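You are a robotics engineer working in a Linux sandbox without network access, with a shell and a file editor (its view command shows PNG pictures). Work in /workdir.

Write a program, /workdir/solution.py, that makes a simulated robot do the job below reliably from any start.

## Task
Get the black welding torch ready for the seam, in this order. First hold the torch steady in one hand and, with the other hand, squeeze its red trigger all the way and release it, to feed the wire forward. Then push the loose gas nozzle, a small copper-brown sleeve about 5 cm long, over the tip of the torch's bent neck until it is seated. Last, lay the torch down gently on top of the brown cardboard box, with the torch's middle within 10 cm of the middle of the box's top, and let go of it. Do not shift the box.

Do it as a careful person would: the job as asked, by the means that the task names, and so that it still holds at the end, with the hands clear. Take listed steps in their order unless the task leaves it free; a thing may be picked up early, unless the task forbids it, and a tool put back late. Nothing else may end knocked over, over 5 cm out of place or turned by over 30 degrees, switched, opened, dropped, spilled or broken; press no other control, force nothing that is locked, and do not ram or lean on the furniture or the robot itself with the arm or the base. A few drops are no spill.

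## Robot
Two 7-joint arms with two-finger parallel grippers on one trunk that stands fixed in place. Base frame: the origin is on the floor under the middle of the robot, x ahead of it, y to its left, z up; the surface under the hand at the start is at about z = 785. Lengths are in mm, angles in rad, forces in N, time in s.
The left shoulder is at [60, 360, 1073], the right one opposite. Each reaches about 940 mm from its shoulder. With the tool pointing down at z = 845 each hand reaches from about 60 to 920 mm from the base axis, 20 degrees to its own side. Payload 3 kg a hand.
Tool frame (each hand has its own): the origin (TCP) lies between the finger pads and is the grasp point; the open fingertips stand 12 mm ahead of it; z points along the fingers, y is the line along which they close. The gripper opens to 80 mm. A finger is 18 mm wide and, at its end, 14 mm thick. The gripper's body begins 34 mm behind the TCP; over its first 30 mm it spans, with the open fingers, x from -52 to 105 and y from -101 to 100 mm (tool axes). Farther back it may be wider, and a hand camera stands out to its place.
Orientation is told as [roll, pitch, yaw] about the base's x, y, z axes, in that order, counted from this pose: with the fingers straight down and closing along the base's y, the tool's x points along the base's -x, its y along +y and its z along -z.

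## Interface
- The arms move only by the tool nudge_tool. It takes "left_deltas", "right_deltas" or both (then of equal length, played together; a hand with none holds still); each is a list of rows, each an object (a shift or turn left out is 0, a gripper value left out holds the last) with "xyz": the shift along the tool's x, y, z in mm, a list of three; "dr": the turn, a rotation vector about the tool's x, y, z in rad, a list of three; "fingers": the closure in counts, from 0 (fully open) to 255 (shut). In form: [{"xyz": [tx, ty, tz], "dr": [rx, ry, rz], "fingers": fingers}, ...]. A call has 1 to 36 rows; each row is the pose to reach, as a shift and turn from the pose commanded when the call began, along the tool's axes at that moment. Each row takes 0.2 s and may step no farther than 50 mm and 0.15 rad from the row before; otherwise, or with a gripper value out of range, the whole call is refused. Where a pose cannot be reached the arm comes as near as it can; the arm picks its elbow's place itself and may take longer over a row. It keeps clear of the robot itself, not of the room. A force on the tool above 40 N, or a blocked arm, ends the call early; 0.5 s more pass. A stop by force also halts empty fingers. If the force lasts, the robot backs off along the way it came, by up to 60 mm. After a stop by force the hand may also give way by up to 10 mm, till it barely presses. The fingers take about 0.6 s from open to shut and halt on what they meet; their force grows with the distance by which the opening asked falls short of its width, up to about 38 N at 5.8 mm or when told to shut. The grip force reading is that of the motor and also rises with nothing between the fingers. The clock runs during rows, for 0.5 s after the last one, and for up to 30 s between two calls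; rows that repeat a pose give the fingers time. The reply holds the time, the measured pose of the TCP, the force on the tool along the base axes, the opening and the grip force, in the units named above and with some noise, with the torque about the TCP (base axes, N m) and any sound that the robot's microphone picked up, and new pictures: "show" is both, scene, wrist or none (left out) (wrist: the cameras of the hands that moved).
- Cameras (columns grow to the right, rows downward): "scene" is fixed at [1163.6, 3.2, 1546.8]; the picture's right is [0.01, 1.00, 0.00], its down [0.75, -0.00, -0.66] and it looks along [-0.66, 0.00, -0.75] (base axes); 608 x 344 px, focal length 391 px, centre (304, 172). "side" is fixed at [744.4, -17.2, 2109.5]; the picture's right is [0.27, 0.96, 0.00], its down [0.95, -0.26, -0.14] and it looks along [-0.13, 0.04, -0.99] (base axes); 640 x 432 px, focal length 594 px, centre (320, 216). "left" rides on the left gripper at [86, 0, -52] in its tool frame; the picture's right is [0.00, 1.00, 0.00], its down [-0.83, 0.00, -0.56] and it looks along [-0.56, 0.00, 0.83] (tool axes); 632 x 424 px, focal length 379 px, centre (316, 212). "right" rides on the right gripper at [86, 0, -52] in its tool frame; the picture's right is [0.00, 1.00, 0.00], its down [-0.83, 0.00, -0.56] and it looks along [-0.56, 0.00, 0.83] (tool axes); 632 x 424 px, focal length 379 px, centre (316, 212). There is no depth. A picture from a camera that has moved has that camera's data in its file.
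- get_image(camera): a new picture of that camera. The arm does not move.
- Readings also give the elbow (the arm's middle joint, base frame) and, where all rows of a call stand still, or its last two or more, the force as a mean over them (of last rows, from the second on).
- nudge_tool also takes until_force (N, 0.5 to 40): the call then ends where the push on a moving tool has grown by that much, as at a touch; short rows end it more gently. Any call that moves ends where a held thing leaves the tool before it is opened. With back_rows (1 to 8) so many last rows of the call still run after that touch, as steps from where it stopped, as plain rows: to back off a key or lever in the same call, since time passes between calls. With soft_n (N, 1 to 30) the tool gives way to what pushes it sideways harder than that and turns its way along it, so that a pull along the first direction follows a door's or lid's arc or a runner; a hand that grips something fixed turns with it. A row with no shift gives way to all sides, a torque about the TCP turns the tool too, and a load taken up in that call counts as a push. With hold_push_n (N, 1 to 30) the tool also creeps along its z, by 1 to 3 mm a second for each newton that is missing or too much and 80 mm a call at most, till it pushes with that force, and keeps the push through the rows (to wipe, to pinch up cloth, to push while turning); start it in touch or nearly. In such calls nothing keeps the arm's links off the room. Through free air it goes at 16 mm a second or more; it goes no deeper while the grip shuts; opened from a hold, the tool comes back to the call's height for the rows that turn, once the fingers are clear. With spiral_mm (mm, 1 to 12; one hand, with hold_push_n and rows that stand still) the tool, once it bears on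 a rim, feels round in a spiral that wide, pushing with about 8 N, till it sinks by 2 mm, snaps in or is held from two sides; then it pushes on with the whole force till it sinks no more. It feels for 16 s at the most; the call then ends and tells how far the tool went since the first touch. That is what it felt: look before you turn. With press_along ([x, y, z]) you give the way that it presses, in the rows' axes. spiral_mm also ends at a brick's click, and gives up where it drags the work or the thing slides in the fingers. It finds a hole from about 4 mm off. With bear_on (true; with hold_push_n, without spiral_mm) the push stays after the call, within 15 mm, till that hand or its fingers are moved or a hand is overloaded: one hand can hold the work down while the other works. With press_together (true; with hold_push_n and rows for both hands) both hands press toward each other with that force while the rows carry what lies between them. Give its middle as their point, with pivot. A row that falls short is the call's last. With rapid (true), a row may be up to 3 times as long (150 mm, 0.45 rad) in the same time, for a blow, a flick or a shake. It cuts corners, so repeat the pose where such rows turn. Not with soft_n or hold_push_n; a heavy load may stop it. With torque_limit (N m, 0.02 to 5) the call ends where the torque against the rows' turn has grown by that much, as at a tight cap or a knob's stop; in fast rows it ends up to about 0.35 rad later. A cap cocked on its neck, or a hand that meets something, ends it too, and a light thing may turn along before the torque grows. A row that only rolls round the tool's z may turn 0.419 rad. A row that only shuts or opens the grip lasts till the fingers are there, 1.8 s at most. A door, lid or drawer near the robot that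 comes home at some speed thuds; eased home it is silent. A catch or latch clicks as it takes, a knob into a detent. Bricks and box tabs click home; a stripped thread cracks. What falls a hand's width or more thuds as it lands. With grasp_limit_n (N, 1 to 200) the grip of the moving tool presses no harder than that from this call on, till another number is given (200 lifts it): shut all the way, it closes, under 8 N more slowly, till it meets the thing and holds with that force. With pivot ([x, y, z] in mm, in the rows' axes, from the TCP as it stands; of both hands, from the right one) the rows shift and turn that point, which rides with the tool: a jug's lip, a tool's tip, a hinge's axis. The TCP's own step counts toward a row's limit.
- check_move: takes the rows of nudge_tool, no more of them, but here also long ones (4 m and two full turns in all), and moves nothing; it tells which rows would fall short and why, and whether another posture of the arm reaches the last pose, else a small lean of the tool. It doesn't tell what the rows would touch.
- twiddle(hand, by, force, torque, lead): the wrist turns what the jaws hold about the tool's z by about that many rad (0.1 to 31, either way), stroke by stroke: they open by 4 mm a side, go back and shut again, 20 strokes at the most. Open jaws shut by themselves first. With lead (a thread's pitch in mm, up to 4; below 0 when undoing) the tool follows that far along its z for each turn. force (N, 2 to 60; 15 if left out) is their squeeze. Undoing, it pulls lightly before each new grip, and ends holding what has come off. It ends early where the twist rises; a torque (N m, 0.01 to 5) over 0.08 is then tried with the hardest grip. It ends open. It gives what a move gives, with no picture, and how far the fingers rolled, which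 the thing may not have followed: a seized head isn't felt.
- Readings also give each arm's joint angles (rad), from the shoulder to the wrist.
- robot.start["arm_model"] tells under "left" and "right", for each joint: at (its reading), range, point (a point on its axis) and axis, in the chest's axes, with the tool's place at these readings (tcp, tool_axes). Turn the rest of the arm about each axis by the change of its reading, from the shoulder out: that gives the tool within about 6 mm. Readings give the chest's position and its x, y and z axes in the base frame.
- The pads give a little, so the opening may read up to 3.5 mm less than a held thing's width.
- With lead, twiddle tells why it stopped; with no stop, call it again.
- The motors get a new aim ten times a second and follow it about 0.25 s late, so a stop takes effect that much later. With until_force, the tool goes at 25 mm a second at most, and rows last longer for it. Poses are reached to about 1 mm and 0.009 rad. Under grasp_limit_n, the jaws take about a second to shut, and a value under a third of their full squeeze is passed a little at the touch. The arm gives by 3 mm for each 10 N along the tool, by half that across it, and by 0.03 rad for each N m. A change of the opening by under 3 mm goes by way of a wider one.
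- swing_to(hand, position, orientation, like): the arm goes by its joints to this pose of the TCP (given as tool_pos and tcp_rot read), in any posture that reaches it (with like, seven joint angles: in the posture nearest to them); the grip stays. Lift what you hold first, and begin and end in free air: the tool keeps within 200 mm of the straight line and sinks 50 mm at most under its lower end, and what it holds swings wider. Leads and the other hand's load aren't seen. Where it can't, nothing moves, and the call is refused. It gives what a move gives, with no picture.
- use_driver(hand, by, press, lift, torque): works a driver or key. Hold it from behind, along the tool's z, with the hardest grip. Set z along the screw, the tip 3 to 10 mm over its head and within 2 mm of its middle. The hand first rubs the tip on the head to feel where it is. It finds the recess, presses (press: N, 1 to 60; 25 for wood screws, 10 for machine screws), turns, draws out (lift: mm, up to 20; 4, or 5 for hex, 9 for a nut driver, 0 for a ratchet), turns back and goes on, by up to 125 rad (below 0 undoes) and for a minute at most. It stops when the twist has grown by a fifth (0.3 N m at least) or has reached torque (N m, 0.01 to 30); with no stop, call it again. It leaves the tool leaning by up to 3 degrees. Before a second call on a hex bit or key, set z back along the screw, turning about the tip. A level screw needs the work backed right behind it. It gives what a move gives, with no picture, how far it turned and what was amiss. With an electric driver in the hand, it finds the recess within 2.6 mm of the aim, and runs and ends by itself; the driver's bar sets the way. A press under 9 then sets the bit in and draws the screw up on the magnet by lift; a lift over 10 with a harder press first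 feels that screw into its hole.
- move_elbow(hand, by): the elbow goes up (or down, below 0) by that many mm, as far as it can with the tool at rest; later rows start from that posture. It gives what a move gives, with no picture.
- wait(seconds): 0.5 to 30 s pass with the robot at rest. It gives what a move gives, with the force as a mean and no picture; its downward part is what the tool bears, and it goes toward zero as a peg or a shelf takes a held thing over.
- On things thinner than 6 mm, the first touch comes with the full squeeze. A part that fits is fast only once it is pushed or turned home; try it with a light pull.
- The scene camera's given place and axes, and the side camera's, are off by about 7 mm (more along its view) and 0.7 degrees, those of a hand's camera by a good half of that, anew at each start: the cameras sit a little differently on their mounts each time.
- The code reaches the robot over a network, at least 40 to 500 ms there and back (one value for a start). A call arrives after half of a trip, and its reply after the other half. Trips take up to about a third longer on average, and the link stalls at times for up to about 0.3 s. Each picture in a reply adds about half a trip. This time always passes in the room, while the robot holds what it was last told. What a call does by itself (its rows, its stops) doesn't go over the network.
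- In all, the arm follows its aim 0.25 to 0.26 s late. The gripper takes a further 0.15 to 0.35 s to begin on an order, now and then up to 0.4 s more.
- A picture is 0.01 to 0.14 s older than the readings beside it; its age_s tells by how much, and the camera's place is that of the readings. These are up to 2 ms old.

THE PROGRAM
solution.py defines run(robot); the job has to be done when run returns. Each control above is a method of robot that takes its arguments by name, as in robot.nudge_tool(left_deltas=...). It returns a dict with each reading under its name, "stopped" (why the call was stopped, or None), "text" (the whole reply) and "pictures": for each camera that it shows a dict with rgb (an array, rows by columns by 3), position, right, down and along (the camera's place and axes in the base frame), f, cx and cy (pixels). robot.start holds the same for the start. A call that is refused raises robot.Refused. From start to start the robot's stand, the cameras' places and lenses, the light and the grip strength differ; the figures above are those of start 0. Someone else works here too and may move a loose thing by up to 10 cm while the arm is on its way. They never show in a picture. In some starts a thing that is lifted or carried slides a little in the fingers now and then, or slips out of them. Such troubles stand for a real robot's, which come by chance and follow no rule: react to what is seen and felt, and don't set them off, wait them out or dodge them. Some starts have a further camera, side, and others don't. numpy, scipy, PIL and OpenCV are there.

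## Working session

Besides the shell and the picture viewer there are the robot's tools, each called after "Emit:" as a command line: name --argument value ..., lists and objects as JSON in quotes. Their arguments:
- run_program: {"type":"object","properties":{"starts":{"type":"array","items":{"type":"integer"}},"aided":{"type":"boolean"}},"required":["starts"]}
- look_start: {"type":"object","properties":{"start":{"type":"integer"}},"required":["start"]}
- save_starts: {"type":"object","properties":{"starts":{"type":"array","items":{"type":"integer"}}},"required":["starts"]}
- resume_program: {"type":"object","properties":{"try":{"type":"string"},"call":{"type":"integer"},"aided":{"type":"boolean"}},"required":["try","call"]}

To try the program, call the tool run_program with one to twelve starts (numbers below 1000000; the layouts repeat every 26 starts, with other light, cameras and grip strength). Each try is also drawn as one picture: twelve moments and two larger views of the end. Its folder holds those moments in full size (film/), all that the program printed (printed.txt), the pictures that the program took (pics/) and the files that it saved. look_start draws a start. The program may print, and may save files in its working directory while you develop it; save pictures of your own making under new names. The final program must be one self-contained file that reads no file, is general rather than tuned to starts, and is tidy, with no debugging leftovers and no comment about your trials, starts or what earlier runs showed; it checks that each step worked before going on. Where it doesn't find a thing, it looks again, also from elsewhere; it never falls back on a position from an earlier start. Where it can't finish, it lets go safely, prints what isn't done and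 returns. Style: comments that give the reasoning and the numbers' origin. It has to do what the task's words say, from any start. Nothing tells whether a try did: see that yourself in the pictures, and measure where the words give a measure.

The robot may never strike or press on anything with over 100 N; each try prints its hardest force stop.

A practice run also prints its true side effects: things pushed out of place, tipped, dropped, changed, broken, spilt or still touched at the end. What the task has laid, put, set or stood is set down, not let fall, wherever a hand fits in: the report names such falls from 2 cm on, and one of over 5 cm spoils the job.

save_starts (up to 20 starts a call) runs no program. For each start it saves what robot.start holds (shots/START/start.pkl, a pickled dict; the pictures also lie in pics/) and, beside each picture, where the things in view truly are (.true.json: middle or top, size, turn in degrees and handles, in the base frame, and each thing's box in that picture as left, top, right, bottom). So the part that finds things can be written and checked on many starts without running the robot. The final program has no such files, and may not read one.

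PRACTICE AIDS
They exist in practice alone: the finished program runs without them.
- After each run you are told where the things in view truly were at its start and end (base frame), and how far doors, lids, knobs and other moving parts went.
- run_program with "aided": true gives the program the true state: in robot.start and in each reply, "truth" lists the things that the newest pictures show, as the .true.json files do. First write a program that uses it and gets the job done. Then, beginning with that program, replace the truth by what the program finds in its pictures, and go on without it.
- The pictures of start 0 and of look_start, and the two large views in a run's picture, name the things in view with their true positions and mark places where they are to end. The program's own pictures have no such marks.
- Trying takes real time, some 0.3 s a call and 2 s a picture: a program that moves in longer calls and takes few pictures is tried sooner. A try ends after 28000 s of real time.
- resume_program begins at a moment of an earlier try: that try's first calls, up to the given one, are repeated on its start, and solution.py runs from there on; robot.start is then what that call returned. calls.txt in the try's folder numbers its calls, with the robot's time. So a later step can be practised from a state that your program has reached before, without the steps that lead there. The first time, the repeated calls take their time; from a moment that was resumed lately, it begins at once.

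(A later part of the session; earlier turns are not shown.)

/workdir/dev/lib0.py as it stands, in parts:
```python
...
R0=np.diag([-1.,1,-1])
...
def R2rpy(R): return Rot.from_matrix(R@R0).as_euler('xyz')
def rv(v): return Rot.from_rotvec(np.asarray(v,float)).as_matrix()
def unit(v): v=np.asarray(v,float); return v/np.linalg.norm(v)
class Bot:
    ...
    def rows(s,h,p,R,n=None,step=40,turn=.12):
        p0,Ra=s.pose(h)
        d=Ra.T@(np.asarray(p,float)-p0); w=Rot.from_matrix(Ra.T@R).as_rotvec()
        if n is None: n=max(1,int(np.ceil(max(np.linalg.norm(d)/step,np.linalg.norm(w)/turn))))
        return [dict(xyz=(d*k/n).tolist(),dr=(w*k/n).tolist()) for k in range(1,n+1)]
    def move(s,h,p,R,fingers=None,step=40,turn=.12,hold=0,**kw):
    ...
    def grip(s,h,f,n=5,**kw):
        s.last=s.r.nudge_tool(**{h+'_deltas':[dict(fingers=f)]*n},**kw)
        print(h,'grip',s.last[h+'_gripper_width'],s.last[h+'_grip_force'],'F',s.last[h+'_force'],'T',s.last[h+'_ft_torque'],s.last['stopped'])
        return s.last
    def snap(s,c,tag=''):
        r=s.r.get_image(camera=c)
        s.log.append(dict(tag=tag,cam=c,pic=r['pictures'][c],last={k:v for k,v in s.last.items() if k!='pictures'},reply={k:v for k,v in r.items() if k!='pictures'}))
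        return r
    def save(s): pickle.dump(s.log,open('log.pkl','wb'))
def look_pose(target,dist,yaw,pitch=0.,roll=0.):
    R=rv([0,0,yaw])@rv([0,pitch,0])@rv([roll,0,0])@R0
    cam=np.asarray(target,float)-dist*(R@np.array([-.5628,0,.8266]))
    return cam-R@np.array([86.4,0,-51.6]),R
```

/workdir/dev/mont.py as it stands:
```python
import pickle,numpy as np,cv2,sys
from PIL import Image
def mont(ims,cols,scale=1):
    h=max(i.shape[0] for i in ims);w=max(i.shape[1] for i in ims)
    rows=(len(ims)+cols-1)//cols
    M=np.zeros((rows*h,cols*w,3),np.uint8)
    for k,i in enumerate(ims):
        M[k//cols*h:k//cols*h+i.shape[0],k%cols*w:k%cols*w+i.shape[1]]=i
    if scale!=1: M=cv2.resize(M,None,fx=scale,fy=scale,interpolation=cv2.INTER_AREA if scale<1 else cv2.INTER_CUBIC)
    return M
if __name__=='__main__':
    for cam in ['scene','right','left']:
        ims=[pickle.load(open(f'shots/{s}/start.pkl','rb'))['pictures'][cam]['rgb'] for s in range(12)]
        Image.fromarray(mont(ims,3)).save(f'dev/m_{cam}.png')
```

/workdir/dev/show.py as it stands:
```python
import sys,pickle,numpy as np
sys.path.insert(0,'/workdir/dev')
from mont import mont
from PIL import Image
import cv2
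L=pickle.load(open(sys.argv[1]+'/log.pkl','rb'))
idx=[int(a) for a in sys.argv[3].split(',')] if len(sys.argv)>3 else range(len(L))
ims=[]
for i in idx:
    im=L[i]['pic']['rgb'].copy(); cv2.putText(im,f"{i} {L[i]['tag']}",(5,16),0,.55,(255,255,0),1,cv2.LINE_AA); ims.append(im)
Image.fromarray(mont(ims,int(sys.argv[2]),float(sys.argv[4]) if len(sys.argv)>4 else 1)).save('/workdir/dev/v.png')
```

View /workdir/dev/v.png

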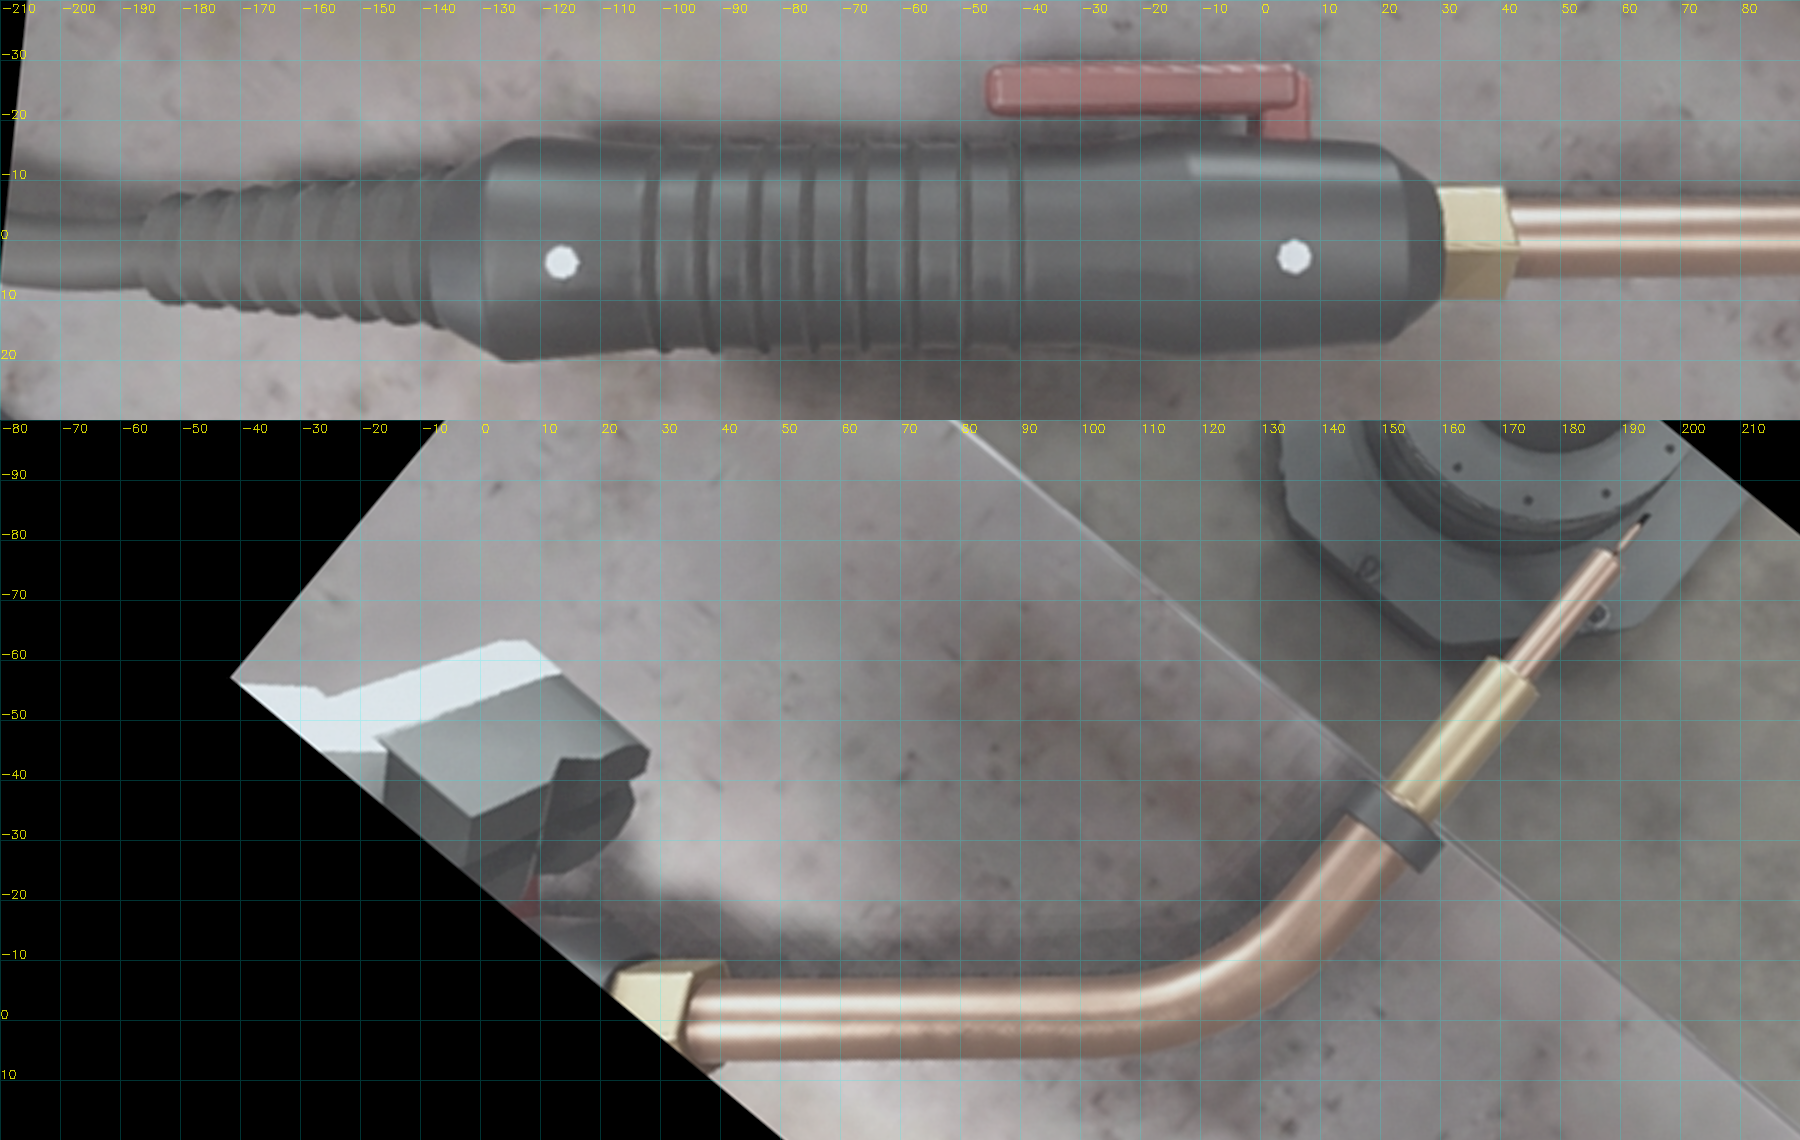

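```bash
cd /workdir; cat > dev/e2.py <<'E'
def run(robot):
    b=Bot(robot)
    A=np.radians(130.5);U=np.array([np.cos(A),np.sin(A),0]);O=np.array([559.9,-55.8,803.5])
    R=rv([0,0,A])@R0
    b.move('right',O-80*U+[0,0,120],R)
    # look at right gripper from the left camera
    Rl=rv([0,0,np.radians(-140+0)])@rv([0,-.6,0])@R0
    p,Rl=look_pose(O-80*U+[0,0,180],380,np.radians(-140),-.75)
    print(p, robot.check_move(left_deltas=b.rows('left',p,Rl,n=1))['text'])
    b.last=robot.swing_to(hand='left',position=p.tolist(),orientation=R2rpy(Rl).tolist())
    b.snap('left','grip side')
    b.move('right',O-80*U,R,step=20,hold=2)
    b.snap('right','pre')
    b.grip('right',255)
    b.snap('right','gripped'); b.snap('left','gripped')
    for z in (10,30,60,120):
        b.move('right',O-80*U+[0,0,z],R,step=10,hold=6)
        b.snap('left',f'lift{z}')
    b.snap('right','lifted');b.snap('scene','lifted')
    print(b.last['text'])
    for t in b.r.get_image(camera='side')['truth']: print(t)
    b.save()
E
cat dev/lib0.py dev/e2.py > solution.py
```

```text
(no output)
```

Emit:
run_program --starts '[0]' --aided true

```text
start 0: the program crashed; ended at 5 s after 3 calls; force stops 0; side effects: none; picture: runs/004_start0/film.png
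truly, at the start (base frame, mm): welding torch middle [532.0, -74.0, 804.0], turned -90.0 degrees; torch trigger middle [552.0, -84.0, 803.0], turned to -0.0 degrees (shut 0.0, open 8.0); wire carton middle [790.0, -10.0, 820.0], turned -90.0 degrees; gas nozzle middle [600.0, 220.0, 811.0], turned -90.0 degrees; butt joint plate middle [764.0, 240.0, 787.0], turned -90.0 degrees; butt joint plate middle [816.0, 240.0, 787.0], turned -90.0 degrees; angle bracket middle [787.0, -200.0, 804.0], turned -90.0 degrees; fillet base plate middle [770.0, -200.0, 787.0], turned -90.0 degrees; box section offcut middle [830.0, 442.0, 812.0], turned 0.0 degrees
truly, at the end (base frame, mm): welding torch middle [532.0, -74.0, 804.0], turned -90.0 degrees; torch trigger middle [552.0, -84.0, 803.0], turned to -0.0 degrees (shut 0.0, open 8.0); wire carton middle [790.0, -10.0, 820.0], turned -90.0 degrees; fillet base plate middle [770.0, -200.0, 787.0], turned -90.0 degrees; angle bracket middle [787.0, -200.0, 804.0], turned -90.0 degrees; gas nozzle middle [600.0, 220.0, 811.0], turned -90.0 degrees; butt joint plate middle [764.0, 240.0, 787.0], turned -90.0 degrees; near frame rail middle [945.0, -158.0, 869.0], turned -90.0 degrees; butt joint plate middle [816.0, 240.0, 787.0], turned -90.0 degrees; box section offcut middle [830.0, 442.0, 812.0], turned 0.0 degrees
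truly, parts that move: torch trigger turns from 0 (shut) to 8 (open) degrees: -0 at the start, -0 to -0 on the way, -0 at the end
right t 4.5 pos [ 612.2 -116.5  925. ] err [0.3 0.1 1.5] 0.006 F [1.0, 0.8, 0.7] T [-0.01, 0.02, 0.01] w 79.8 None
[ 820.37284835   58.33406431 1088.68977868] left hand would fall short: row 1 (row 1: the arm is stretched; short by 71.0 mm and 0.628 rad; no clear posture reaches the last pose from here)
Traceback (most recent call last):
  File "solution.py", line 48, in run
    b.last=robot.swing_to(hand='left',position=p.tolist(),orientation=R2rpy(Rl).tolist())
           ~~~~~~~~~~~~~~^^^^^^^^^^^^^^^^^^^^^^^^^^^^^^^^^^^^^^^^^^^^^^^^^^^^^^^^^^^^^^^^
Refused: it found no way there; nothing moved
```

```bash
cd /workdir; cat > dev/e2.py <<'E'
def run(robot):
    b=Bot(robot)
    A=np.radians(130.5);U=np.array([np.cos(A),np.sin(A),0]);O=np.array([559.9,-55.8,803.5])
    R=rv([0,0,A])@R0
    b.move('right',[560,-200,1000],R0)
    p,Rl=look_pose([540,-200,1080],420,np.radians(-90),-.85)
    print(p, robot.check_move(left_deltas=b.rows('left',p,Rl,n=1))['text'])
    b.move('left',p,Rl)
    b.snap('left','grip side')
    b.move('right',[560,-200,1000],rv([0,0,np.pi/2])@R0)
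    b.snap('left','grip back')
    b.move('right',O-80*U+[0,0,120],R)
    p,Rl=look_pose(O-80*U+[0,0,60],380,np.radians(-80),-.6)
    b.move('left',p,Rl)
    b.move('right',O-80*U,R,step=20,hold=2)
    b.snap('right','pre')
    b.grip('right',255)
    b.snap('right','gripped'); b.snap('left','gripped')
    for z in (10,30,60,120):
        b.move('right',O-80*U+[0,0,z],R,step=10,hold=6)
        if z>20: b.snap('left',f'lift{z}')
    b.snap('scene','lifted')
    print(b.last['text'])
    for t in b.r.get_image(camera='side')['truth']: print(t)
    b.save()
E
cat dev/lib0.py dev/e2.py > solution.py
```

```text
(no output)
```

Emit:
run_program --starts '[0]' --aided true

```text
start 0: the program ran to its end; ended at 33 s after 22 calls; force stops 1, the hardest at 40 N; side effects: torch is still touched; picture: runs/005_start0/film.png
truly, at the start (base frame, mm): welding torch middle [532.0, -74.0, 804.0], turned -90.0 degrees; torch trigger middle [552.0, -84.0, 803.0], turned to -0.0 degrees (shut 0.0, open 8.0); wire carton middle [790.0, -10.0, 820.0], turned -90.0 degrees; gas nozzle middle [600.0, 220.0, 811.0], turned -90.0 degrees; butt joint plate middle [764.0, 240.0, 787.0], turned -90.0 degrees; butt joint plate middle [816.0, 240.0, 787.0], turned -90.0 degrees; angle bracket middle [787.0, -200.0, 804.0], turned -90.0 degrees; fillet base plate middle [770.0, -200.0, 787.0], turned -90.0 degrees; box section offcut middle [830.0, 442.0, 812.0], turned 0.0 degrees
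truly, at the end (base frame, mm): welding torch middle [540.0, -84.0, 864.0], turned -92.0 degrees; torch trigger middle [558.0, -92.0, 873.0], turned to -0.0 degrees (shut 0.0, open 8.0); wire carton middle [791.0, -9.0, 820.0], turned -90.0 degrees; gas nozzle middle [600.0, 220.0, 811.0], turned -90.0 degrees; fillet base plate middle [770.0, -200.0, 787.0], turned -90.0 degrees; angle bracket middle [787.0, -200.0, 804.0], turned -90.0 degrees; butt joint plate middle [764.0, 240.0, 787.0], turned -90.0 degrees; near frame rail middle [945.0, -158.0, 869.0], turned -90.0 degrees; butt joint plate middle [816.0, 240.0, 787.0], turned -90.0 degrees
truly, parts that move: torch trigger turns from 0 (shut) to 8 (open) degrees: -0 at the start, -0 to -0 on the way, -0 at the end
e
right t 27.4 pos [ 612.7 -116.4  862.7] err [ 0.8  0.2 -0.8] 0.002 F [-1.0, 0.0, -5.3] T [0.11, -0.04, -0.06] w 34.8 None
right t 31.2 pos [ 610.9 -117.3  924.1] err [-1.  -0.7  0.6] 0.004 F [-1.2, -0.3, -6.6] T [0.16, -0.1, -0.07] w 34.0 None
time_s: 31.2
left_tool_pos: [566.6, 131.5, 1006.6]
left_tcp_rot: [0.003, -0.598, -1.4]
left_force: [0.1, 0.3, 0.5]
left_mean force: [-0.19, -0.15, 0.02]
left_ft_torque: [0.01, 0.01, 0.0]
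left_gripper_width: 79.7
left_grip_force: 0.0
left_joint angles: [0.407, 0.021, -0.075, 2.304, 0.873, 0.7, -1.721]
left_elbow: [143.4, 327.1, 1384.7]
right_tool_pos: [610.9, -117.3, 924.1]
right_tcp_rot: [-0.003, 0.002, 2.276]
right_force: [-1.2, -0.3, -6.6]
right_mean force: [-0.51, -0.11, -5.97]
right_ft_torque: [0.16, -0.1, -0.07]
right_gripper_width: 34.0
right_grip_force: 36.0
right_joint angles: [0.211, 0.346, 0.213, 2.016, -0.101, 0.785, -1.792]
right_elbow: [235.1, -305.6, 1344.9]
right joints allow a turn about the tool's z of: [4.538, -2.443]
chest position: [0.0, 0.1, 1072.9]
chest axes: [[1.0, 0.0, -0.0001], [0.0, 1.0, 0.0], [0.0001, 0.0, 1.0]]
stops so far: 1, the hardest at 40 N
{'name': 'welding torch', 'centre': [540.0, -84.0, 864.0], 'size': [247.0, 37.0, 299.0], 'yaw': -92.0, 'tilt': 110, 'foot_top_z': [762.0, 967.0]}
{'name': 'torch trigger', 'centre': [558.0, -92.0, 873.0], 'handles': [[563.0, -106.0, 879.0]], 'moves': 'turns', 'axis': [-0.34, 0.28, 0.9], 'pivot': [550.0, -75.0, 865.0], 'now': -0.0, 'shut_open': [0.0, 8.0]}
{'name': 'wire carton', 'centre': [791.0, -9.0, 820.0], 'size': [200.0, 200.0, 70.0], 'yaw': -90.0, 'tilt': 0, 'foot_top_z': [785.0, 855.0]}
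{'name': 'gas nozzle', 'centre': [600.0, 220.0, 811.0], 'size': [19.0, 19.0, 53.0], 'yaw': -90.0, 'tilt': 0, 'foot_top_z': [785.0, 838.0]}
{'name': 'fillet base plate', 'centre': [770.0, -200.0, 787.0], 'size': [130.0, 80.0, 4.0], 'yaw': -90.0, 'tilt': 0, 'foot_top_z': [785.0, 789.0]}
{'name': 'angle bracket', 'centre': [787.0, -200.0, 804.0], 'size': [100.0, 30.0, 30.0], 'yaw': -90.0, 'tilt': 0, 'foot_top_z': [789.0, 819.0]}
{'name': 'butt joint plate', 'centre': [764.0, 240.0, 787.0], 'size': [150.0, 50.0, 4.0], 'yaw': -90.0, 'tilt': 0, 'foot_top_z': [785.0, 789.0]}
{'name': 'near frame rail', 'centre': [945.0, -158.0, 869.0], 'size': [860.0, 20.0, 15.0], 'yaw': -90.0, 'tilt': 0, 'foot_top_z': [862.0, 877.0]}
{'name': 'butt joint plate', 'centre': [816.0, 240.0, 787.0], 'size': [150.0, 50.0, 4.0], 'yaw': -90.0, 'tilt': 0, 'foot_top_z': [785.0, 789.0]}
```

```bash
cd /workdir; head -20 runs/005_start0/printed.txt | cut -c1-220; python3 dev/show.py runs/005_start0 3
```

```text
right t 1.1 pos [ 560.9 -198.6 1000.4] err [0.9 1.4 0.4] 0.002 F [-0.5, 0.0, 0.5] T [0.03, 0.01, 0.02] w 79.8 None
[ 540.          121.0390842  1162.39850835] every row is in reach
left t 5.2 pos [ 540.8  120.8 1161.1] err [ 0.8 -0.2 -1.3] 0.002 F [0.0, -0.3, -0.1] T [0.01, -0.04, 0.0] w 79.7 None
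right t 9.2 pos [ 559.2 -201.3  999.8] err [-0.8 -1.3 -0.2] 0.005 F [0.7, -0.9, 0.8] T [0.02, -0.04, 0.04] w 79.8 None
right t 11.7 pos [ 612.9 -115.5  924. ] err [1.  1.1 0.5] 0.006 F [0.0, -0.5, 0.4] T [0.0, -0.04, -0.02] w 79.8 None
left t 13.4 pos [ 566.7  131.6 1006.9] err [-1.1 -1.3 -1.3] 0.004 F [0.6, 0.0, -0.1] T [-0.01, 0.02, -0.01] w 79.7 None
right t 15.8 pos [ 612.1 -114.9  819.2] err [ 0.2  1.7 15.7] 0.011 F [-0.1, 0.0, 0.1] T [0.1, -0.11, 0.02] w 79.8 stopped in row 8 (right hand): the force on the tool passed its limit at 40 N (the readings are from after
right grip 34.4 38.1 F [-0.2, -0.5, 0.0] T [-0.05, -0.03, 0.04] None
right t 21.7 pos [ 613.7 -115.8  819.3] err [1.8 0.8 5.8] 0.013 F [1.6, 2.9, 9.2] T [-0.05, -0.2, -0.04] w 34.4 None
right t 24.1 pos [ 610.  -116.3  827.3] err [-1.9  0.3 -6.2] 0.021 F [0.0, 0.4, -5.1] T [0.0, 0.01, 0.01] w 34.8 None
right t 27.4 pos [ 612.7 -116.4  862.7] err [ 0.8  0.2 -0.8] 0.002 F [-1.0, 0.0, -5.3] T [0.11, -0.04, -0.06] w 34.8 None
right t 31.2 pos [ 610.9 -117.3  924.1] err [-1.  -0.7  0.6] 0.004 F [-1.2, -0.3, -6.6] T [0.16, -0.1, -0.07] w 34.0 None
time_s: 31.2
left_tool_pos: [566.6, 131.5, 1006.6]
left_tcp_rot: [0.003, -0.598, -1.4]
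left_force: [0.1, 0.3, 0.5]
left_mean force: [-0.19, -0.15, 0.02]
left_ft_torque: [0.01, 0.01, 0.0]
left_gripper_width: 79.7
left_grip_force: 0.0
```

View /workdir/dev/v.png

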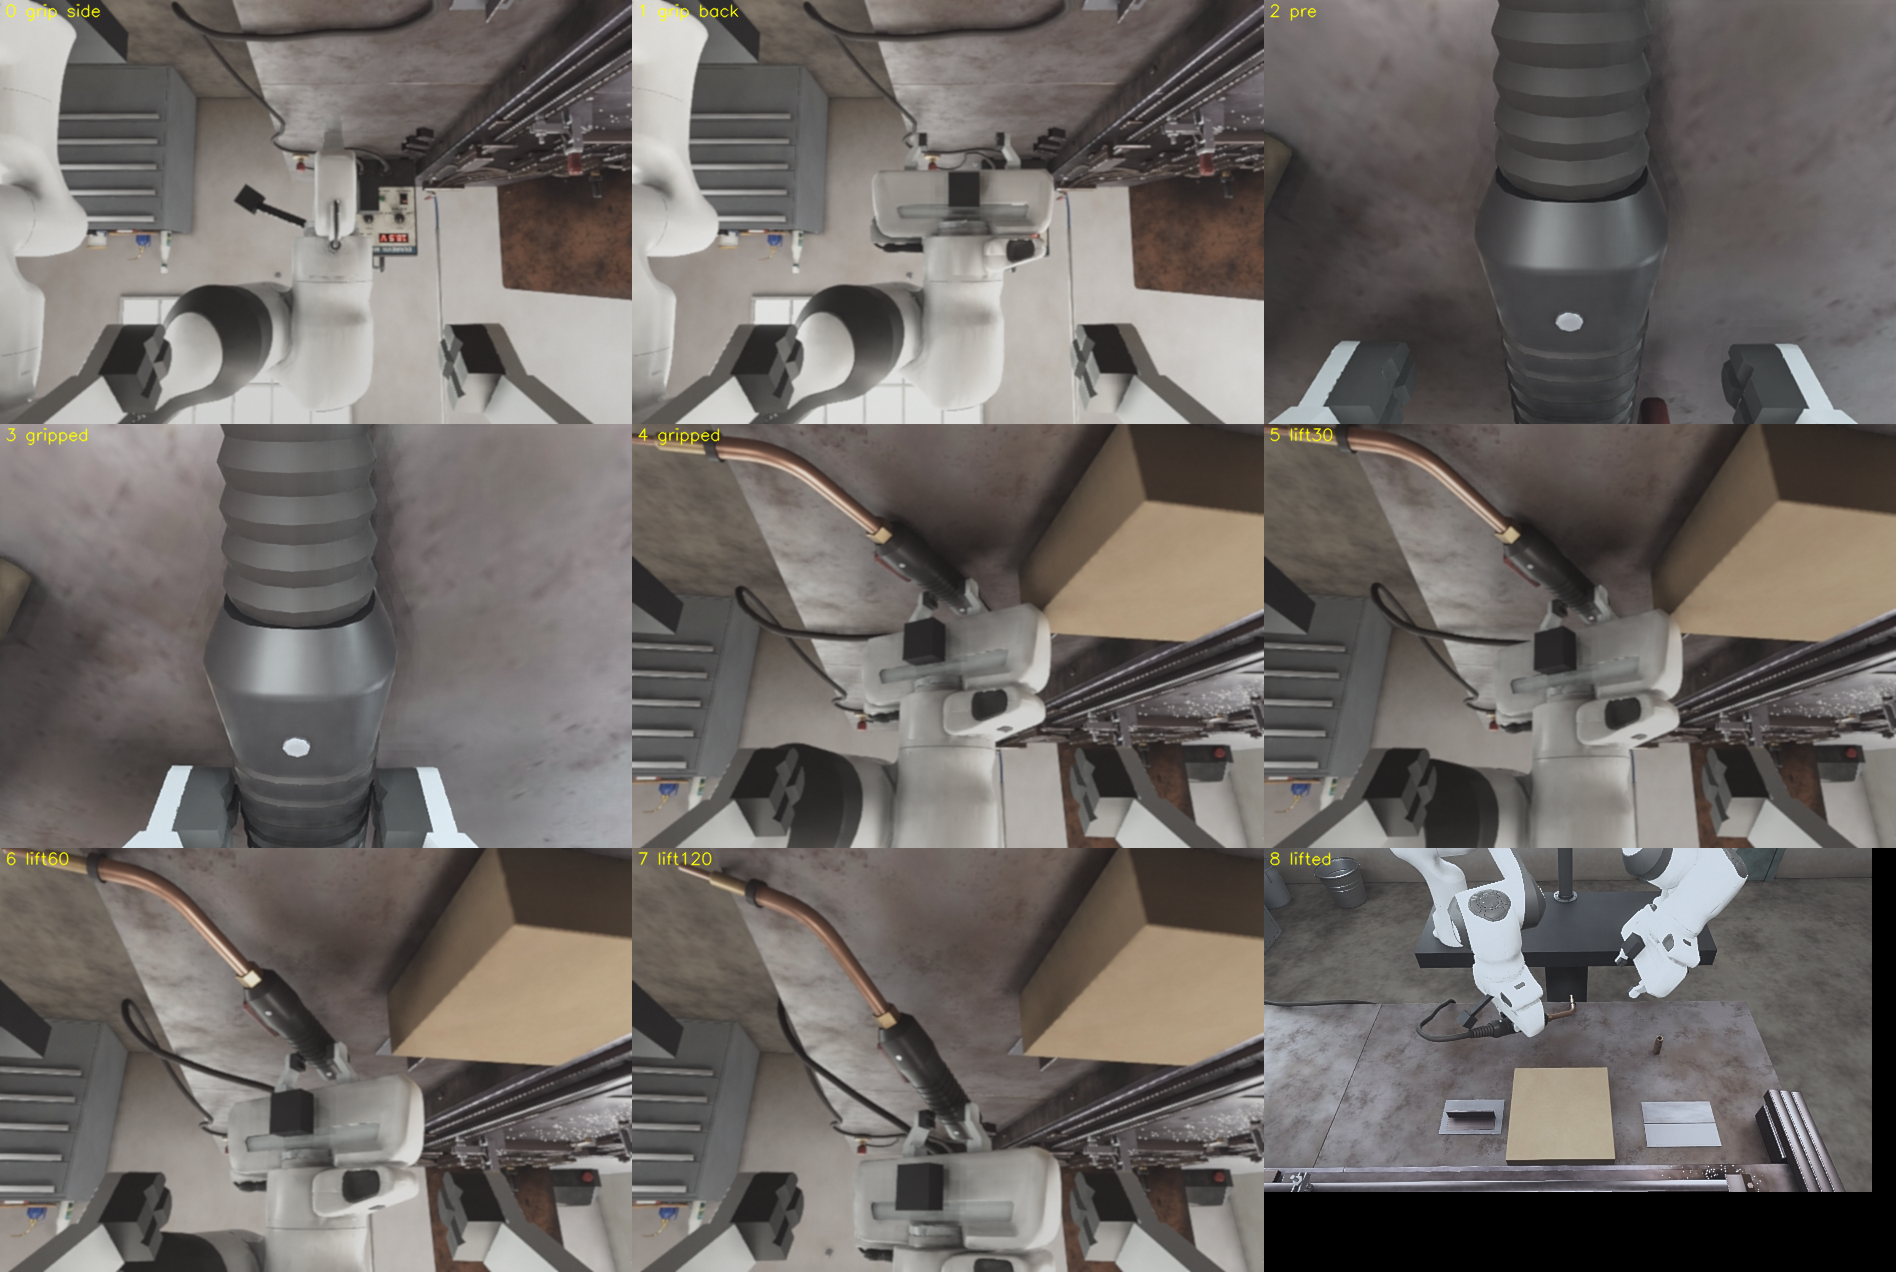

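```bash
cd /workdir; cat > dev/kin.py <<'E'
import pickle,numpy as np
exec(open('/workdir/dev/lib0.py').read())
from scipy.optimize import least_squares
S=pickle.load(open('/workdir/shots/0/start.pkl','rb'))
CH=np.array([0,0,1073.])
def fk(h,q,all=False):
    m=S['arm_model'][h];R=np.eye(3);t=np.zeros(3);pts=[]
    for a,p,q0,qi in zip(m['axis'],m['point'],m['at'],q):
        pts.append(R@p+t+CH)
        Q=rv(unit(a)*(qi-q0)); t=t+R@(np.array(p)-Q@p); R=R@Q
    out=R@m['tcp']+t+CH, R@np.array(m['tool_axes']).T
    return out+(pts,) if all else out
def ik(h,p,R,q0=None,w=.3):
    m=S['arm_model'][h];lo,hi=np.array(m['range']).T
    q0=np.array(m['at'] if q0 is None else q0); mid=(lo+hi)/2
    def res(q):
        a,B=fk(h,q); return np.r_[a-p,300*Rot.from_matrix(B.T@R).as_rotvec(),w*(q-q0),3*((q-mid)/(hi-lo)*2)**5]
    r=least_squares(res,np.clip(q0,lo+1e-3,hi-1e-3),bounds=(lo,hi))
    return r.x,np.linalg.norm(r.fun[:6]),np.minimum(r.x-lo,hi-r.x).min()
def track(h,poses,q=None,n=8):
    q=np.array(S['arm_model'][h]['at']) if q is None else q
    for p,R in poses:
        a,A=fk(h,q);w=Rot.from_matrix(A.T@R).as_rotvec();worst=0
        for k in range(1,n+1):
            q,e,m=ik(h,a+(np.array(p)-a)*k/n,A@rv(w*k/n),q,3);worst=max(worst,e)
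        pts=fk(h,q,True)[2]
        print(h,np.round(p),q.round(2),'err %.1f margin %.2f'%(worst,m),'elbow',pts[3].round(),'wrist',pts[4].round())
    return q
def frame(z,x):
    z=unit(z);x=unit(np.asarray(x,float)-z*np.dot(x,z));return np.c_[x,np.cross(z,x),z]
def az(a,e=0): a,e=np.radians([a,e]); return np.array([np.cos(a)*np.cos(e),np.sin(a)*np.cos(e),np.sin(e)])
E
cat > dev/t.py <<'E'
exec(open('/workdir/dev/kin.py').read())
for sgn in (1,-1):
  print('right camera toward', 'neck' if sgn>0 else 'cable')
  for a in (0,-20,-40):
    u=az(130);Z=np.array([0,0,1.])
    track('right',[([600,-100,803],frame(-Z,sgn*u)),([560,-100,900],frame(-Z,sgn*az(60))),([520,0,940],frame(az(a+90,-15),sgn*az(a)))])
for sgn in (1,-1):
  print('left camera toward', 'neck' if sgn>0 else 'cable')
  for a in (0,-20,20):
    track('left',[([550,200,1000],frame(az(a-90,-45),sgn*az(a))),([550,0,940],frame(az(a-90,0),sgn*az(a)))])
print('tip down')
for sgn in (1,-1):
    track('right',[([600,-100,803],frame(-Z,sgn*u)),([520,0,940],frame(az(90,-15),sgn*az(180)))])
E
python3 dev/t.py
```

```text
right camera toward neck
right [ 600 -100  803] [ 0.47  0.57 -0.02  2.02  0.02  0.55  1.31] err 0.0 margin 0.77 elbow [ 275. -253. 1294.] wrist [ 520. -137. 1010.]
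right [ 560 -100  900] [ 1.64  0.78 -1.25  2.1   0.93  0.98  1.97] err 0.1 margin 0.10 elbow [ 120. -113. 1278.] wrist [ 473.  -89. 1107.]
right [520   0 940] [-0.45  0.5   0.92  2.26  1.6   0.81  2.08] err 19.4 margin 0.00 elbow [ 265. -387. 1326.] wrist [ 474. -180. 1065.]
right [ 600 -100  803] [ 0.47  0.57 -0.02  2.02  0.02  0.55  1.31] err 0.0 margin 0.77 elbow [ 275. -253. 1294.] wrist [ 520. -137. 1010.]
right [ 560 -100  900] [ 1.64  0.78 -1.25  2.1   0.93  0.98  1.97] err 0.1 margin 0.10 elbow [ 120. -113. 1278.] wrist [ 473.  -89. 1107.]
right [520   0 940] [0.29 0.24 0.22 2.37 2.23 0.9  1.96] err 12.8 margin 0.11 elbow [ 202. -299. 1361.] wrist [ 427. -157. 1072.]
right [ 600 -100  803] [ 0.47  0.57 -0.02  2.02  0.02  0.55  1.31] err 0.0 margin 0.77 elbow [ 275. -253. 1294.] wrist [ 520. -137. 1010.]
right [ 560 -100  900] [ 1.64  0.78 -1.25  2.1   0.93  0.98  1.97] err 0.1 margin 0.10 elbow [ 120. -113. 1278.] wrist [ 473.  -89. 1107.]
right [520   0 940] [ 1.01  0.21 -0.39  2.42  2.79  0.83  1.83] err 9.8 margin 0.07 elbow [ 161. -258. 1366.] wrist [ 388. -122. 1076.]
right camera toward cable
right [ 600 -100  803] [ 0.17  0.59  0.28  2.01 -0.29  0.57 -1.63] err 0.0 margin 1.02 elbow [ 296. -298. 1290.] wrist [ 529. -153. 1010.]
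right [ 560 -100  900] [ 0.35  0.29  0.13  2.17 -0.06  0.69 -0.53] err 0.0 margin 0.87 elbow [ 215. -292. 1352.] wrist [ 484. -144. 1107.]
right [520   0 940] [-0.04  0.35  0.47  2.26  1.7   1.   -1.03] err 0.0 margin 0.78 elbow [ 240. -330. 1344.] wrist [ 474. -180. 1066.]
right [ 600 -100  803] [ 0.17  0.59  0.28  2.01 -0.29  0.57 -1.63] err 0.0 margin 1.02 elbow [ 296. -298. 1290.] wrist [ 529. -153. 1010.]
right [ 560 -100  900] [ 0.35  0.29  0.13  2.17 -0.06  0.69 -0.53] err 0.0 margin 0.87 elbow [ 215. -292. 1352.] wrist [ 484. -144. 1107.]
right [520   0 940] [ 0.02  0.27  0.49  2.37  2.21  0.85 -1.22] err 0.0 margin 0.65 elbow [ 213. -317. 1358.] wrist [ 430. -157. 1073.]
right [ 600 -100  803] [ 0.17  0.59  0.28  2.01 -0.29  0.57 -1.63] err 0.0 margin 1.02 elbow [ 296. -298. 1290.] wrist [ 529. -153. 1010.]
right [ 560 -100  900] [ 0.35  0.29  0.13  2.17 -0.06  0.69 -0.53] err 0.0 margin 0.87 elbow [ 215. -292. 1352.] wrist [ 484. -144. 1107.]
right [520   0 940] [ 0.16  0.22  0.44  2.41  2.79  0.77 -1.48] err 0.1 margin 0.07 elbow [ 194. -302. 1365.] wrist [ 400. -131. 1078.]
left camera toward neck
left [ 550  200 1000] [ 0.31  0.   -0.19  2.33  0.98  0.99 -3.65] err 8.9 margin 0.00 elbow [ 143.  350. 1389.] wrist [ 476.  311. 1184.]
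left [550   0 940] [-0.94  1.71  1.36  2.28  0.06  0.22 -3.45] err 0.6 margin 0.02 elbow [ 308.  564. 1012.] wrist [466. 207. 967.]
left [ 550  200 1000] [ 1.34  1.2  -1.7   2.1   1.56  2.19  2.08] err 16.6 margin 0.00 elbow [ 207.   97. 1198.] wrist [ 536.  312. 1195.]
left [550   0 940] [ 0.37  0.62 -0.1   1.96  1.57  1.66  2.08] err 27.4 margin 0.00 elbow [ 296.  277. 1283.] wrist [ 565.  215. 1004.]
left [ 550  200 1000] [ 0.68 -0.09 -0.48  2.47  1.19  0.66 -3.55] err 0.2 margin 0.10 elbow [ 118.  362. 1394.] wrist [ 432.  287. 1171.]
left [550   0 940] [ 2.29 -1.73 -1.96  2.33 -0.83 -0.36 -2.67] err 0.5 margin 0.00 elbow [321. 540. 993.] wrist [405. 168. 900.]
left camera toward cable
left [ 550  200 1000] [ 0.12  0.01 -0.    2.34  1.    0.99 -0.55] err 0.0 margin 0.70 elbow [ 145.  351. 1388.] wrist [ 475.  314. 1179.]
left [550   0 940] [ 0.14  0.49  0.2   2.16  1.81  1.34 -1.11] err 0.0 margin 0.88 elbow [ 275.  313. 1314.] wrist [ 511.  207. 1019.]
left [ 550  200 1000] [ 0.06  0.12  0.03  2.16  0.8   1.24 -0.69] err 0.0 margin 0.87 elbow [ 180.  351. 1376.] wrist [ 523.  323. 1186.]
left [550   0 940] [ 0.06  0.63  0.25  1.93  1.42  1.5  -0.96] err 0.0 margin 1.09 elbow [ 310.  324. 1280.] wrist [ 573.  212. 1012.]
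left [ 550  200 1000] [ 0.2  -0.08 -0.    2.47  1.22  0.7  -0.42] err 0.0 margin 0.57 elbow [ 116.  349. 1395.] wrist [ 433.  286. 1172.]
left [550   0 940] [ 0.25  0.38  0.17  2.32  2.26  1.23 -1.28] err 0.0 margin 0.60 elbow [ 244.  298. 1336.] wrist [ 455.  186. 1024.]
tip down
right [ 600 -100  803] [ 0.47  0.57 -0.02  2.02  0.02  0.55  1.31] err 0.0 margin 0.77 elbow [ 275. -253. 1294.] wrist [ 520. -137. 1010.]
right [520   0 940] [-0.9   1.39  1.36  2.4   0.11  0.09 -0.16] err 0.1 margin 0.34 elbow [ 318. -556. 1114.] wrist [ 433. -196. 1007.]
right [ 600 -100  803] [ 0.17  0.59  0.28  2.01 -0.29  0.57 -1.63] err 0.0 margin 1.02 elbow [ 296. -298. 1290.] wrist [ 529. -153. 1010.]
right [520   0 940] [-0.93  1.51  1.3   2.38 -0.48  0.11 -2.85] err 0.1 margin 0.21 elbow [ 313. -566. 1069.] wrist [ 436. -206.  969.]
```

```bash
cd /workdir; cat >> dev/lib0.py <<'E'
def frame(z,x):
    z=unit(z);x=unit(np.asarray(x,float)-z*np.dot(x,z));return np.c_[x,np.cross(z,x),z]
def az(a,e=0): a,e=np.radians([a,e]); return np.array([np.cos(a)*np.cos(e),np.sin(a)*np.cos(e),np.sin(e)])
def tr(b):
    for t in b.r.get_image(camera='side')['truth']:
        if t['name'] in('torch trigger','gas nozzle','welding torch'): print('   ',{k:v for k,v in t.items() if k in('name','centre','yaw','tilt','axis','pivot','now')})
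E
cat > dev/e3.py <<'E'
def run(robot):
    b=Bot(robot);Z=np.array([0,0,1.])
    U=az(130.5);V=np.cross(Z,U);O=np.array([559.9,-55.8,803.5]);T=np.c_[U,V,Z]
    lean=np.radians(12);ug=-64
    R=frame(-(Z*np.cos(lean)+V*np.sin(lean)),-U)
    G=O+ug*U
    b.move('left',[560,330,1060],R0)
    b.move('right',G-100*R[:,2],R)
    b.move('right',G-15*R[:,2],R,step=20,hold=2)
    b.move('right',G,R,step=5,hold=2,until_force=10)
    b.grip('right',255)
    b.snap('right','gripped')
    for z in (10,30,100):
        b.move('right',G+z*Z,R,step=10,hold=6)
        print(b.last['right_mean force'])
    tr(b)
    rel=T.T@R
    T1=np.c_[az(50),az(140),Z]
    b.move('right',[520,-80,930],T1@rel,step=20,turn=.08,hold=4);tr(b);b.snap('scene','yawed')
    T2=np.c_[az(0),Z,az(-90)]
    G2=np.array([520,-40,950.])
    b.move('right',G2,T2@rel,step=20,turn=.08,hold=4);tr(b);b.snap('scene','rolled');b.snap('right','rolled')
    Rl=frame(T2[:,2],-T2[:,0]);P=G2+T2@[-30-ug,6,0]
    b.move('left',P+[0,200,40],frame(az(-90,-40),-T2[:,0]))
    b.move('left',P+[40,150,0],Rl,hold=2);b.snap('left','pre')
    b.move('left',P+[0,60,0],Rl,hold=2);b.snap('left','pre')
    b.move('left',P,Rl,step=10,hold=2,until_force=5);b.snap('left','at');b.snap('right','at')
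    for f in (95,110,125,140,255):
        b.grip('left',f);print(b.last['right_force'],b.last['right_ft_torque']);tr(b)
    b.snap('left','squeezed');b.snap('scene','squeezed')
    b.grip('left',0);tr(b)
    b.move('left',P+[0,100,0],Rl,step=20)
    b.move('left',P+[200,140,70],Rl,hold=2);b.snap('left','tip')
    b.save()
E
cat dev/lib0.py dev/e3.py > solution.py
```

```text
(no output)
```

Emit:
run_program --starts '[0]' --aided true

```text
start 0: the program ran to its end; ended at 70 s after 42 calls; force stops 0; side effects: torch is still touched; torch cable is still touched; picture: runs/006_start0/film.png
truly, at the start (base frame, mm): welding torch middle [532.0, -74.0, 804.0], turned -90.0 degrees; torch trigger middle [552.0, -84.0, 803.0], turned to -0.0 degrees (shut 0.0, open 8.0); wire carton middle [790.0, -10.0, 820.0], turned -90.0 degrees; gas nozzle middle [600.0, 220.0, 811.0], turned -90.0 degrees; butt joint plate middle [764.0, 240.0, 787.0], turned -90.0 degrees; butt joint plate middle [816.0, 240.0, 787.0], turned -90.0 degrees; angle bracket middle [787.0, -200.0, 804.0], turned -90.0 degrees; fillet base plate middle [770.0, -200.0, 787.0], turned -90.0 degrees; box section offcut middle [830.0, 442.0, 812.0], turned 0.0 degrees
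truly, at the end (base frame, mm): welding torch middle [588.0, -30.0, 985.0], turned -172.0 degrees; torch trigger middle [568.0, -31.0, 975.0], turned to -0.0 degrees (shut 0.0, open 8.0); wire carton middle [790.0, -10.0, 820.0], turned -90.0 degrees; butt joint plate middle [764.0, 240.0, 787.0], turned -90.0 degrees; butt joint plate middle [816.0, 240.0, 787.0], turned -90.0 degrees; fillet base plate middle [770.0, -200.0, 787.0], turned -90.0 degrees; angle bracket middle [787.0, -200.0, 804.0], turned -90.0 degrees; near frame rail middle [945.0, -158.0, 869.0], turned -90.0 degrees; square tube middle [964.0, 411.0, 865.0], turned 0.0 degrees; box section offcut middle [830.0, 442.0, 812.0], turned 0.0 degrees; square tube middle [967.0, 433.0, 865.0], turned 0.0 degrees; square tube middle [970.0, 454.0, 865.0], turned 0.0 degrees
truly, parts that move: torch trigger turns from 0 (shut) to 8 (open) degrees: -0 at the start, -0 to 8 on the way, -0 at the end
0}
    {'name': 'torch trigger', 'centre': [568.0, -32.0, 975.0], 'axis': [0.09, -0.99, -0.05], 'pivot': [589.0, -30.0, 971.0], 'now': -0.0}
    {'name': 'gas nozzle', 'centre': [600.0, 220.0, 811.0], 'yaw': -90.0, 'tilt': 0}
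left grip 46.1 4.9 F [-0.6, -0.2, 0.7] T [-0.01, -0.03, 0.04] None
[1.1, -0.1, -3.8] [0.25, -0.7, 0.33]
    {'name': 'welding torch', 'centre': [588.0, -31.0, 985.0], 'yaw': -173.0, 'tilt': 39}
    {'name': 'torch trigger', 'centre': [568.0, -32.0, 975.0], 'axis': [0.09, -0.99, -0.05], 'pivot': [589.0, -30.0, 971.0], 'now': 1.5}
    {'name': 'gas nozzle', 'centre': [600.0, 220.0, 811.0], 'yaw': -90.0, 'tilt': 0}
left grip 43.1 11.7 F [-0.6, -0.9, -2.7] T [-0.01, -0.07, -0.01] None
[1.8, -0.5, 2.4] [0.25, -0.87, 0.31]
    {'name': 'welding torch', 'centre': [588.0, -30.0, 987.0], 'yaw': -173.0, 'tilt': 39}
    {'name': 'torch trigger', 'centre': [567.0, -32.0, 974.0], 'axis': [0.09, -0.99, -0.05], 'pivot': [589.0, -29.0, 973.0], 'now': 8.0}
    {'name': 'gas nozzle', 'centre': [600.0, 220.0, 811.0], 'yaw': -90.0, 'tilt': 0}
left grip 42.5 36.9 F [-0.1, -0.2, -2.4] T [0.02, -0.03, -0.04] None
[1.6, -0.2, 1.9] [0.21, -0.9, 0.32]
    {'name': 'welding torch', 'centre': [588.0, -31.0, 987.0], 'yaw': -173.0, 'tilt': 39}
    {'name': 'torch trigger', 'centre': [567.0, -32.0, 974.0], 'axis': [0.09, -0.99, -0.05], 'pivot': [589.0, -30.0, 973.0], 'now': 8.0}
    {'name': 'gas nozzle', 'centre': [600.0, 220.0, 811.0], 'yaw': -90.0, 'tilt': 0}
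left grip 42.5 36.9 F [-1.1, -0.1, -2.0] T [-0.02, 0.01, -0.03] None
[1.6, -0.3, 1.3] [0.32, -0.9, 0.31]
    {'name': 'welding torch', 'centre': [588.0, -31.0, 987.0], 'yaw': -173.0, 'tilt': 39}
    {'name': 'torch trigger', 'centre': [567.0, -32.0, 974.0], 'axis': [0.09, -0.99, -0.05], 'pivot': [589.0, -30.0, 973.0], 'now': 8.0}
    {'name': 'gas nozzle', 'centre': [600.0, 220.0, 811.0], 'yaw': -90.0, 'tilt': 0}
left grip 79.9 0.0 F [0.1, 0.1, 0.7] T [-0.02, -0.02, -0.02] None
    {'name': 'welding torch', 'centre': [588.0, -30.0, 985.0], 'yaw': -172.0, 'tilt': 39}
    {'name': 'torch trigger', 'centre': [568.0, -32.0, 975.0], 'axis': [0.09, -0.99, -0.05], 'pivot': [589.0, -29.0, 971.0], 'now': -0.0}
    {'name': 'gas nozzle', 'centre': [600.0, 220.0, 811.0], 'yaw': -90.0, 'tilt': 0}
left t 66.9 pos [554.3  60.4 956.5] err [0.3 0.4 0.5] 0.002 F [0.0, 0.3, 0.9] T [0.04, 0.0, 0.04] w 79.9 None
left t 69.3 pos [ 754.1   99.4 1026.9] err [ 0.1 -0.6  0.9] 0.002 F [-0.3, -0.3, 0.2] T [0.0, 0.0, 0.0] w 79.9 None
```

```bash
cd /workdir; head -38 runs/006_start0/printed.txt | grep -v nozzle| cut -c1-180; python3 dev/show.py runs/006_start0 4 0,1,2,3,4,5,6,7,8,9,10 0.75
```

```text
left t 1.5 pos [ 560.5  328.9 1060.5] err [ 0.5 -1.1  0.5] 0.002 F [0.5, -0.3, -0.1] T [0.08, 0.02, 0.01] w 79.7 None
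right t 6.3 pos [ 586.1 -117.5  901.9] err [0.4 0.5 0.6] 0.002 F [0.0, 0.0, -0.5] T [-0.05, 0.0, 0.03] w 79.8 None
right t 8.5 pos [ 598.9 -106.8  817.7] err [-0.2 -0.3 -0.5] 0.003 F [0.4, 1.0, -0.2] T [0.01, -0.03, 0.02] w 79.8 None
right t 10.1 pos [ 600.6 -104.9  808.3] err [-0.9 -0.4  4.8] 0.002 F [0.9, 0.7, 0.7] T [-0.03, 0.05, -0.02] w 79.8 stopped in row 4 (right hand): the force on the tool changed by a
right grip 35.4 38.0 F [-0.5, -0.2, 1.2] T [0.06, 0.08, 0.07] None
right t 15.3 pos [ 601.5 -104.4  811.5] err [ 0.   0.1 -2. ] 0.004 F [0.0, 0.6, -5.2] T [-0.03, -0.05, -0.07] w 35.4 None
[-0.35, -0.19, -4.9]
right t 17.9 pos [ 601.1 -104.4  834.8] err [-0.4  0.1  1.3] 0.006 F [-0.4, -0.3, -5.3] T [-0.01, -0.1, -0.11] w 35.4 None
[-0.3, 0.29, -5.02]
right t 21.3 pos [ 602.1 -104.9  903.2] err [ 0.6 -0.4 -0.3] 0.004 F [-0.8, -0.6, -5.5] T [0.09, -0.1, -0.08] w 35.4 None
[-0.48, -0.23, -5.81]
    {'name': 'welding torch', 'centre': [533.0, -74.0, 899.0], 'yaw': -89.0, 'tilt': 90}
    {'name': 'torch trigger', 'centre': [553.0, -84.0, 898.0], 'axis': [0.01, 0.01, 1.0], 'pivot': [543.0, -65.0, 898.0], 'now': -0.0}
right t 26.8 pos [519.7 -79.7 930.5] err [-0.3  0.3  0.5] 0.018 F [0.1, -1.0, -6.9] T [-0.39, -0.28, 0.48] w 34.7 None
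    {'name': 'welding torch', 'centre': [527.0, -7.0, 944.0], 'yaw': -166.0, 'tilt': 86}
    {'name': 'torch trigger', 'centre': [525.0, -28.0, 938.0], 'axis': [-0.42, -0.18, 0.89], 'pivot': [538.0, -14.0, 947.0], 'now': -0.0}
right t 33.9 pos [520.9 -40.5 950.5] err [ 0.9 -0.5  0.5] 0.039 F [0.9, -0.7, -6.6] T [0.24, -0.73, 0.26] w 35.7 None
    {'name': 'welding torch', 'centre': [588.0, -32.0, 985.0], 'yaw': -173.0, 'tilt': 39}
    {'name': 'torch trigger', 'centre': [568.0, -33.0, 975.0], 'axis': [0.08, -1.0, -0.05], 'pivot': [588.0, -31.0, 971.0], 'now': -0.0}
left t 37.5 pos [554.2 160.7 997. ] err [0.2 0.7 1. ] 0.003 F [0.1, -0.3, 0.2] T [0.0, 0.01, 0.02] w 79.7 None
left t 39.8 pos [594.2 109.3 954.8] err [ 0.2 -0.7 -1.2] 0.005 F [0.4, 0.8, 0.8] T [0.0, -0.01, 0.03] w 79.7 None
left t 42.1 pos [553.8  21.6 954.8] err [-0.2  1.6 -1.2] 0.002 F [-0.1, -0.2, 0.4] T [0.0, -0.05, 0.02] w 79.7 None
left t 46.2 pos [553.2 -41.9 957. ] err [-0.8 -1.9  1. ] 0.002 F [0.7, -0.4, -0.6] T [-0.01, 0.02, 0.02] w 79.7 None
left grip 49.8 0.0 F [-0.1, 0.7, -0.2] T [0.01, 0.02, 0.03] None
[1.0, -0.4, -7.2] [0.27, -0.68, 0.28]
    {'name': 'welding torch', 'centre': [588.0, -31.0, 984.0], 'yaw': -173.0, 'tilt': 40}
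    {'name': 'torch trigger', 'centre': [568.0, -32.0, 975.0], 'axis': [0.09, -0.99, -0.05], 'pivot': [589.0, -30.0, 971.0], 'now': -0.0}
left grip 46.1 4.9 F [-0.6, -0.2, 0.7] T [-0.01, -0.03, 0.04] None
[1.1, -0.1, -3.8] [0.25, -0.7, 0.33]
    {'name': 'welding torch', 'centre': [588.0, -31.0, 985.0], 'yaw': -173.0, 'tilt': 39}
    {'name': 'torch trigger', 'centre': [568.0, -32.0, 975.0], 'axis': [0.09, -0.99, -0.05], 'pivot': [589.0, -30.0, 971.0], 'now': 1.5}
left grip 43.1 11.7 F [-0.6, -0.9, -2.7] T [-0.01, -0.07, -0.01] None
[1.8, -0.5, 2.4] [0.25, -0.87, 0.31]
```

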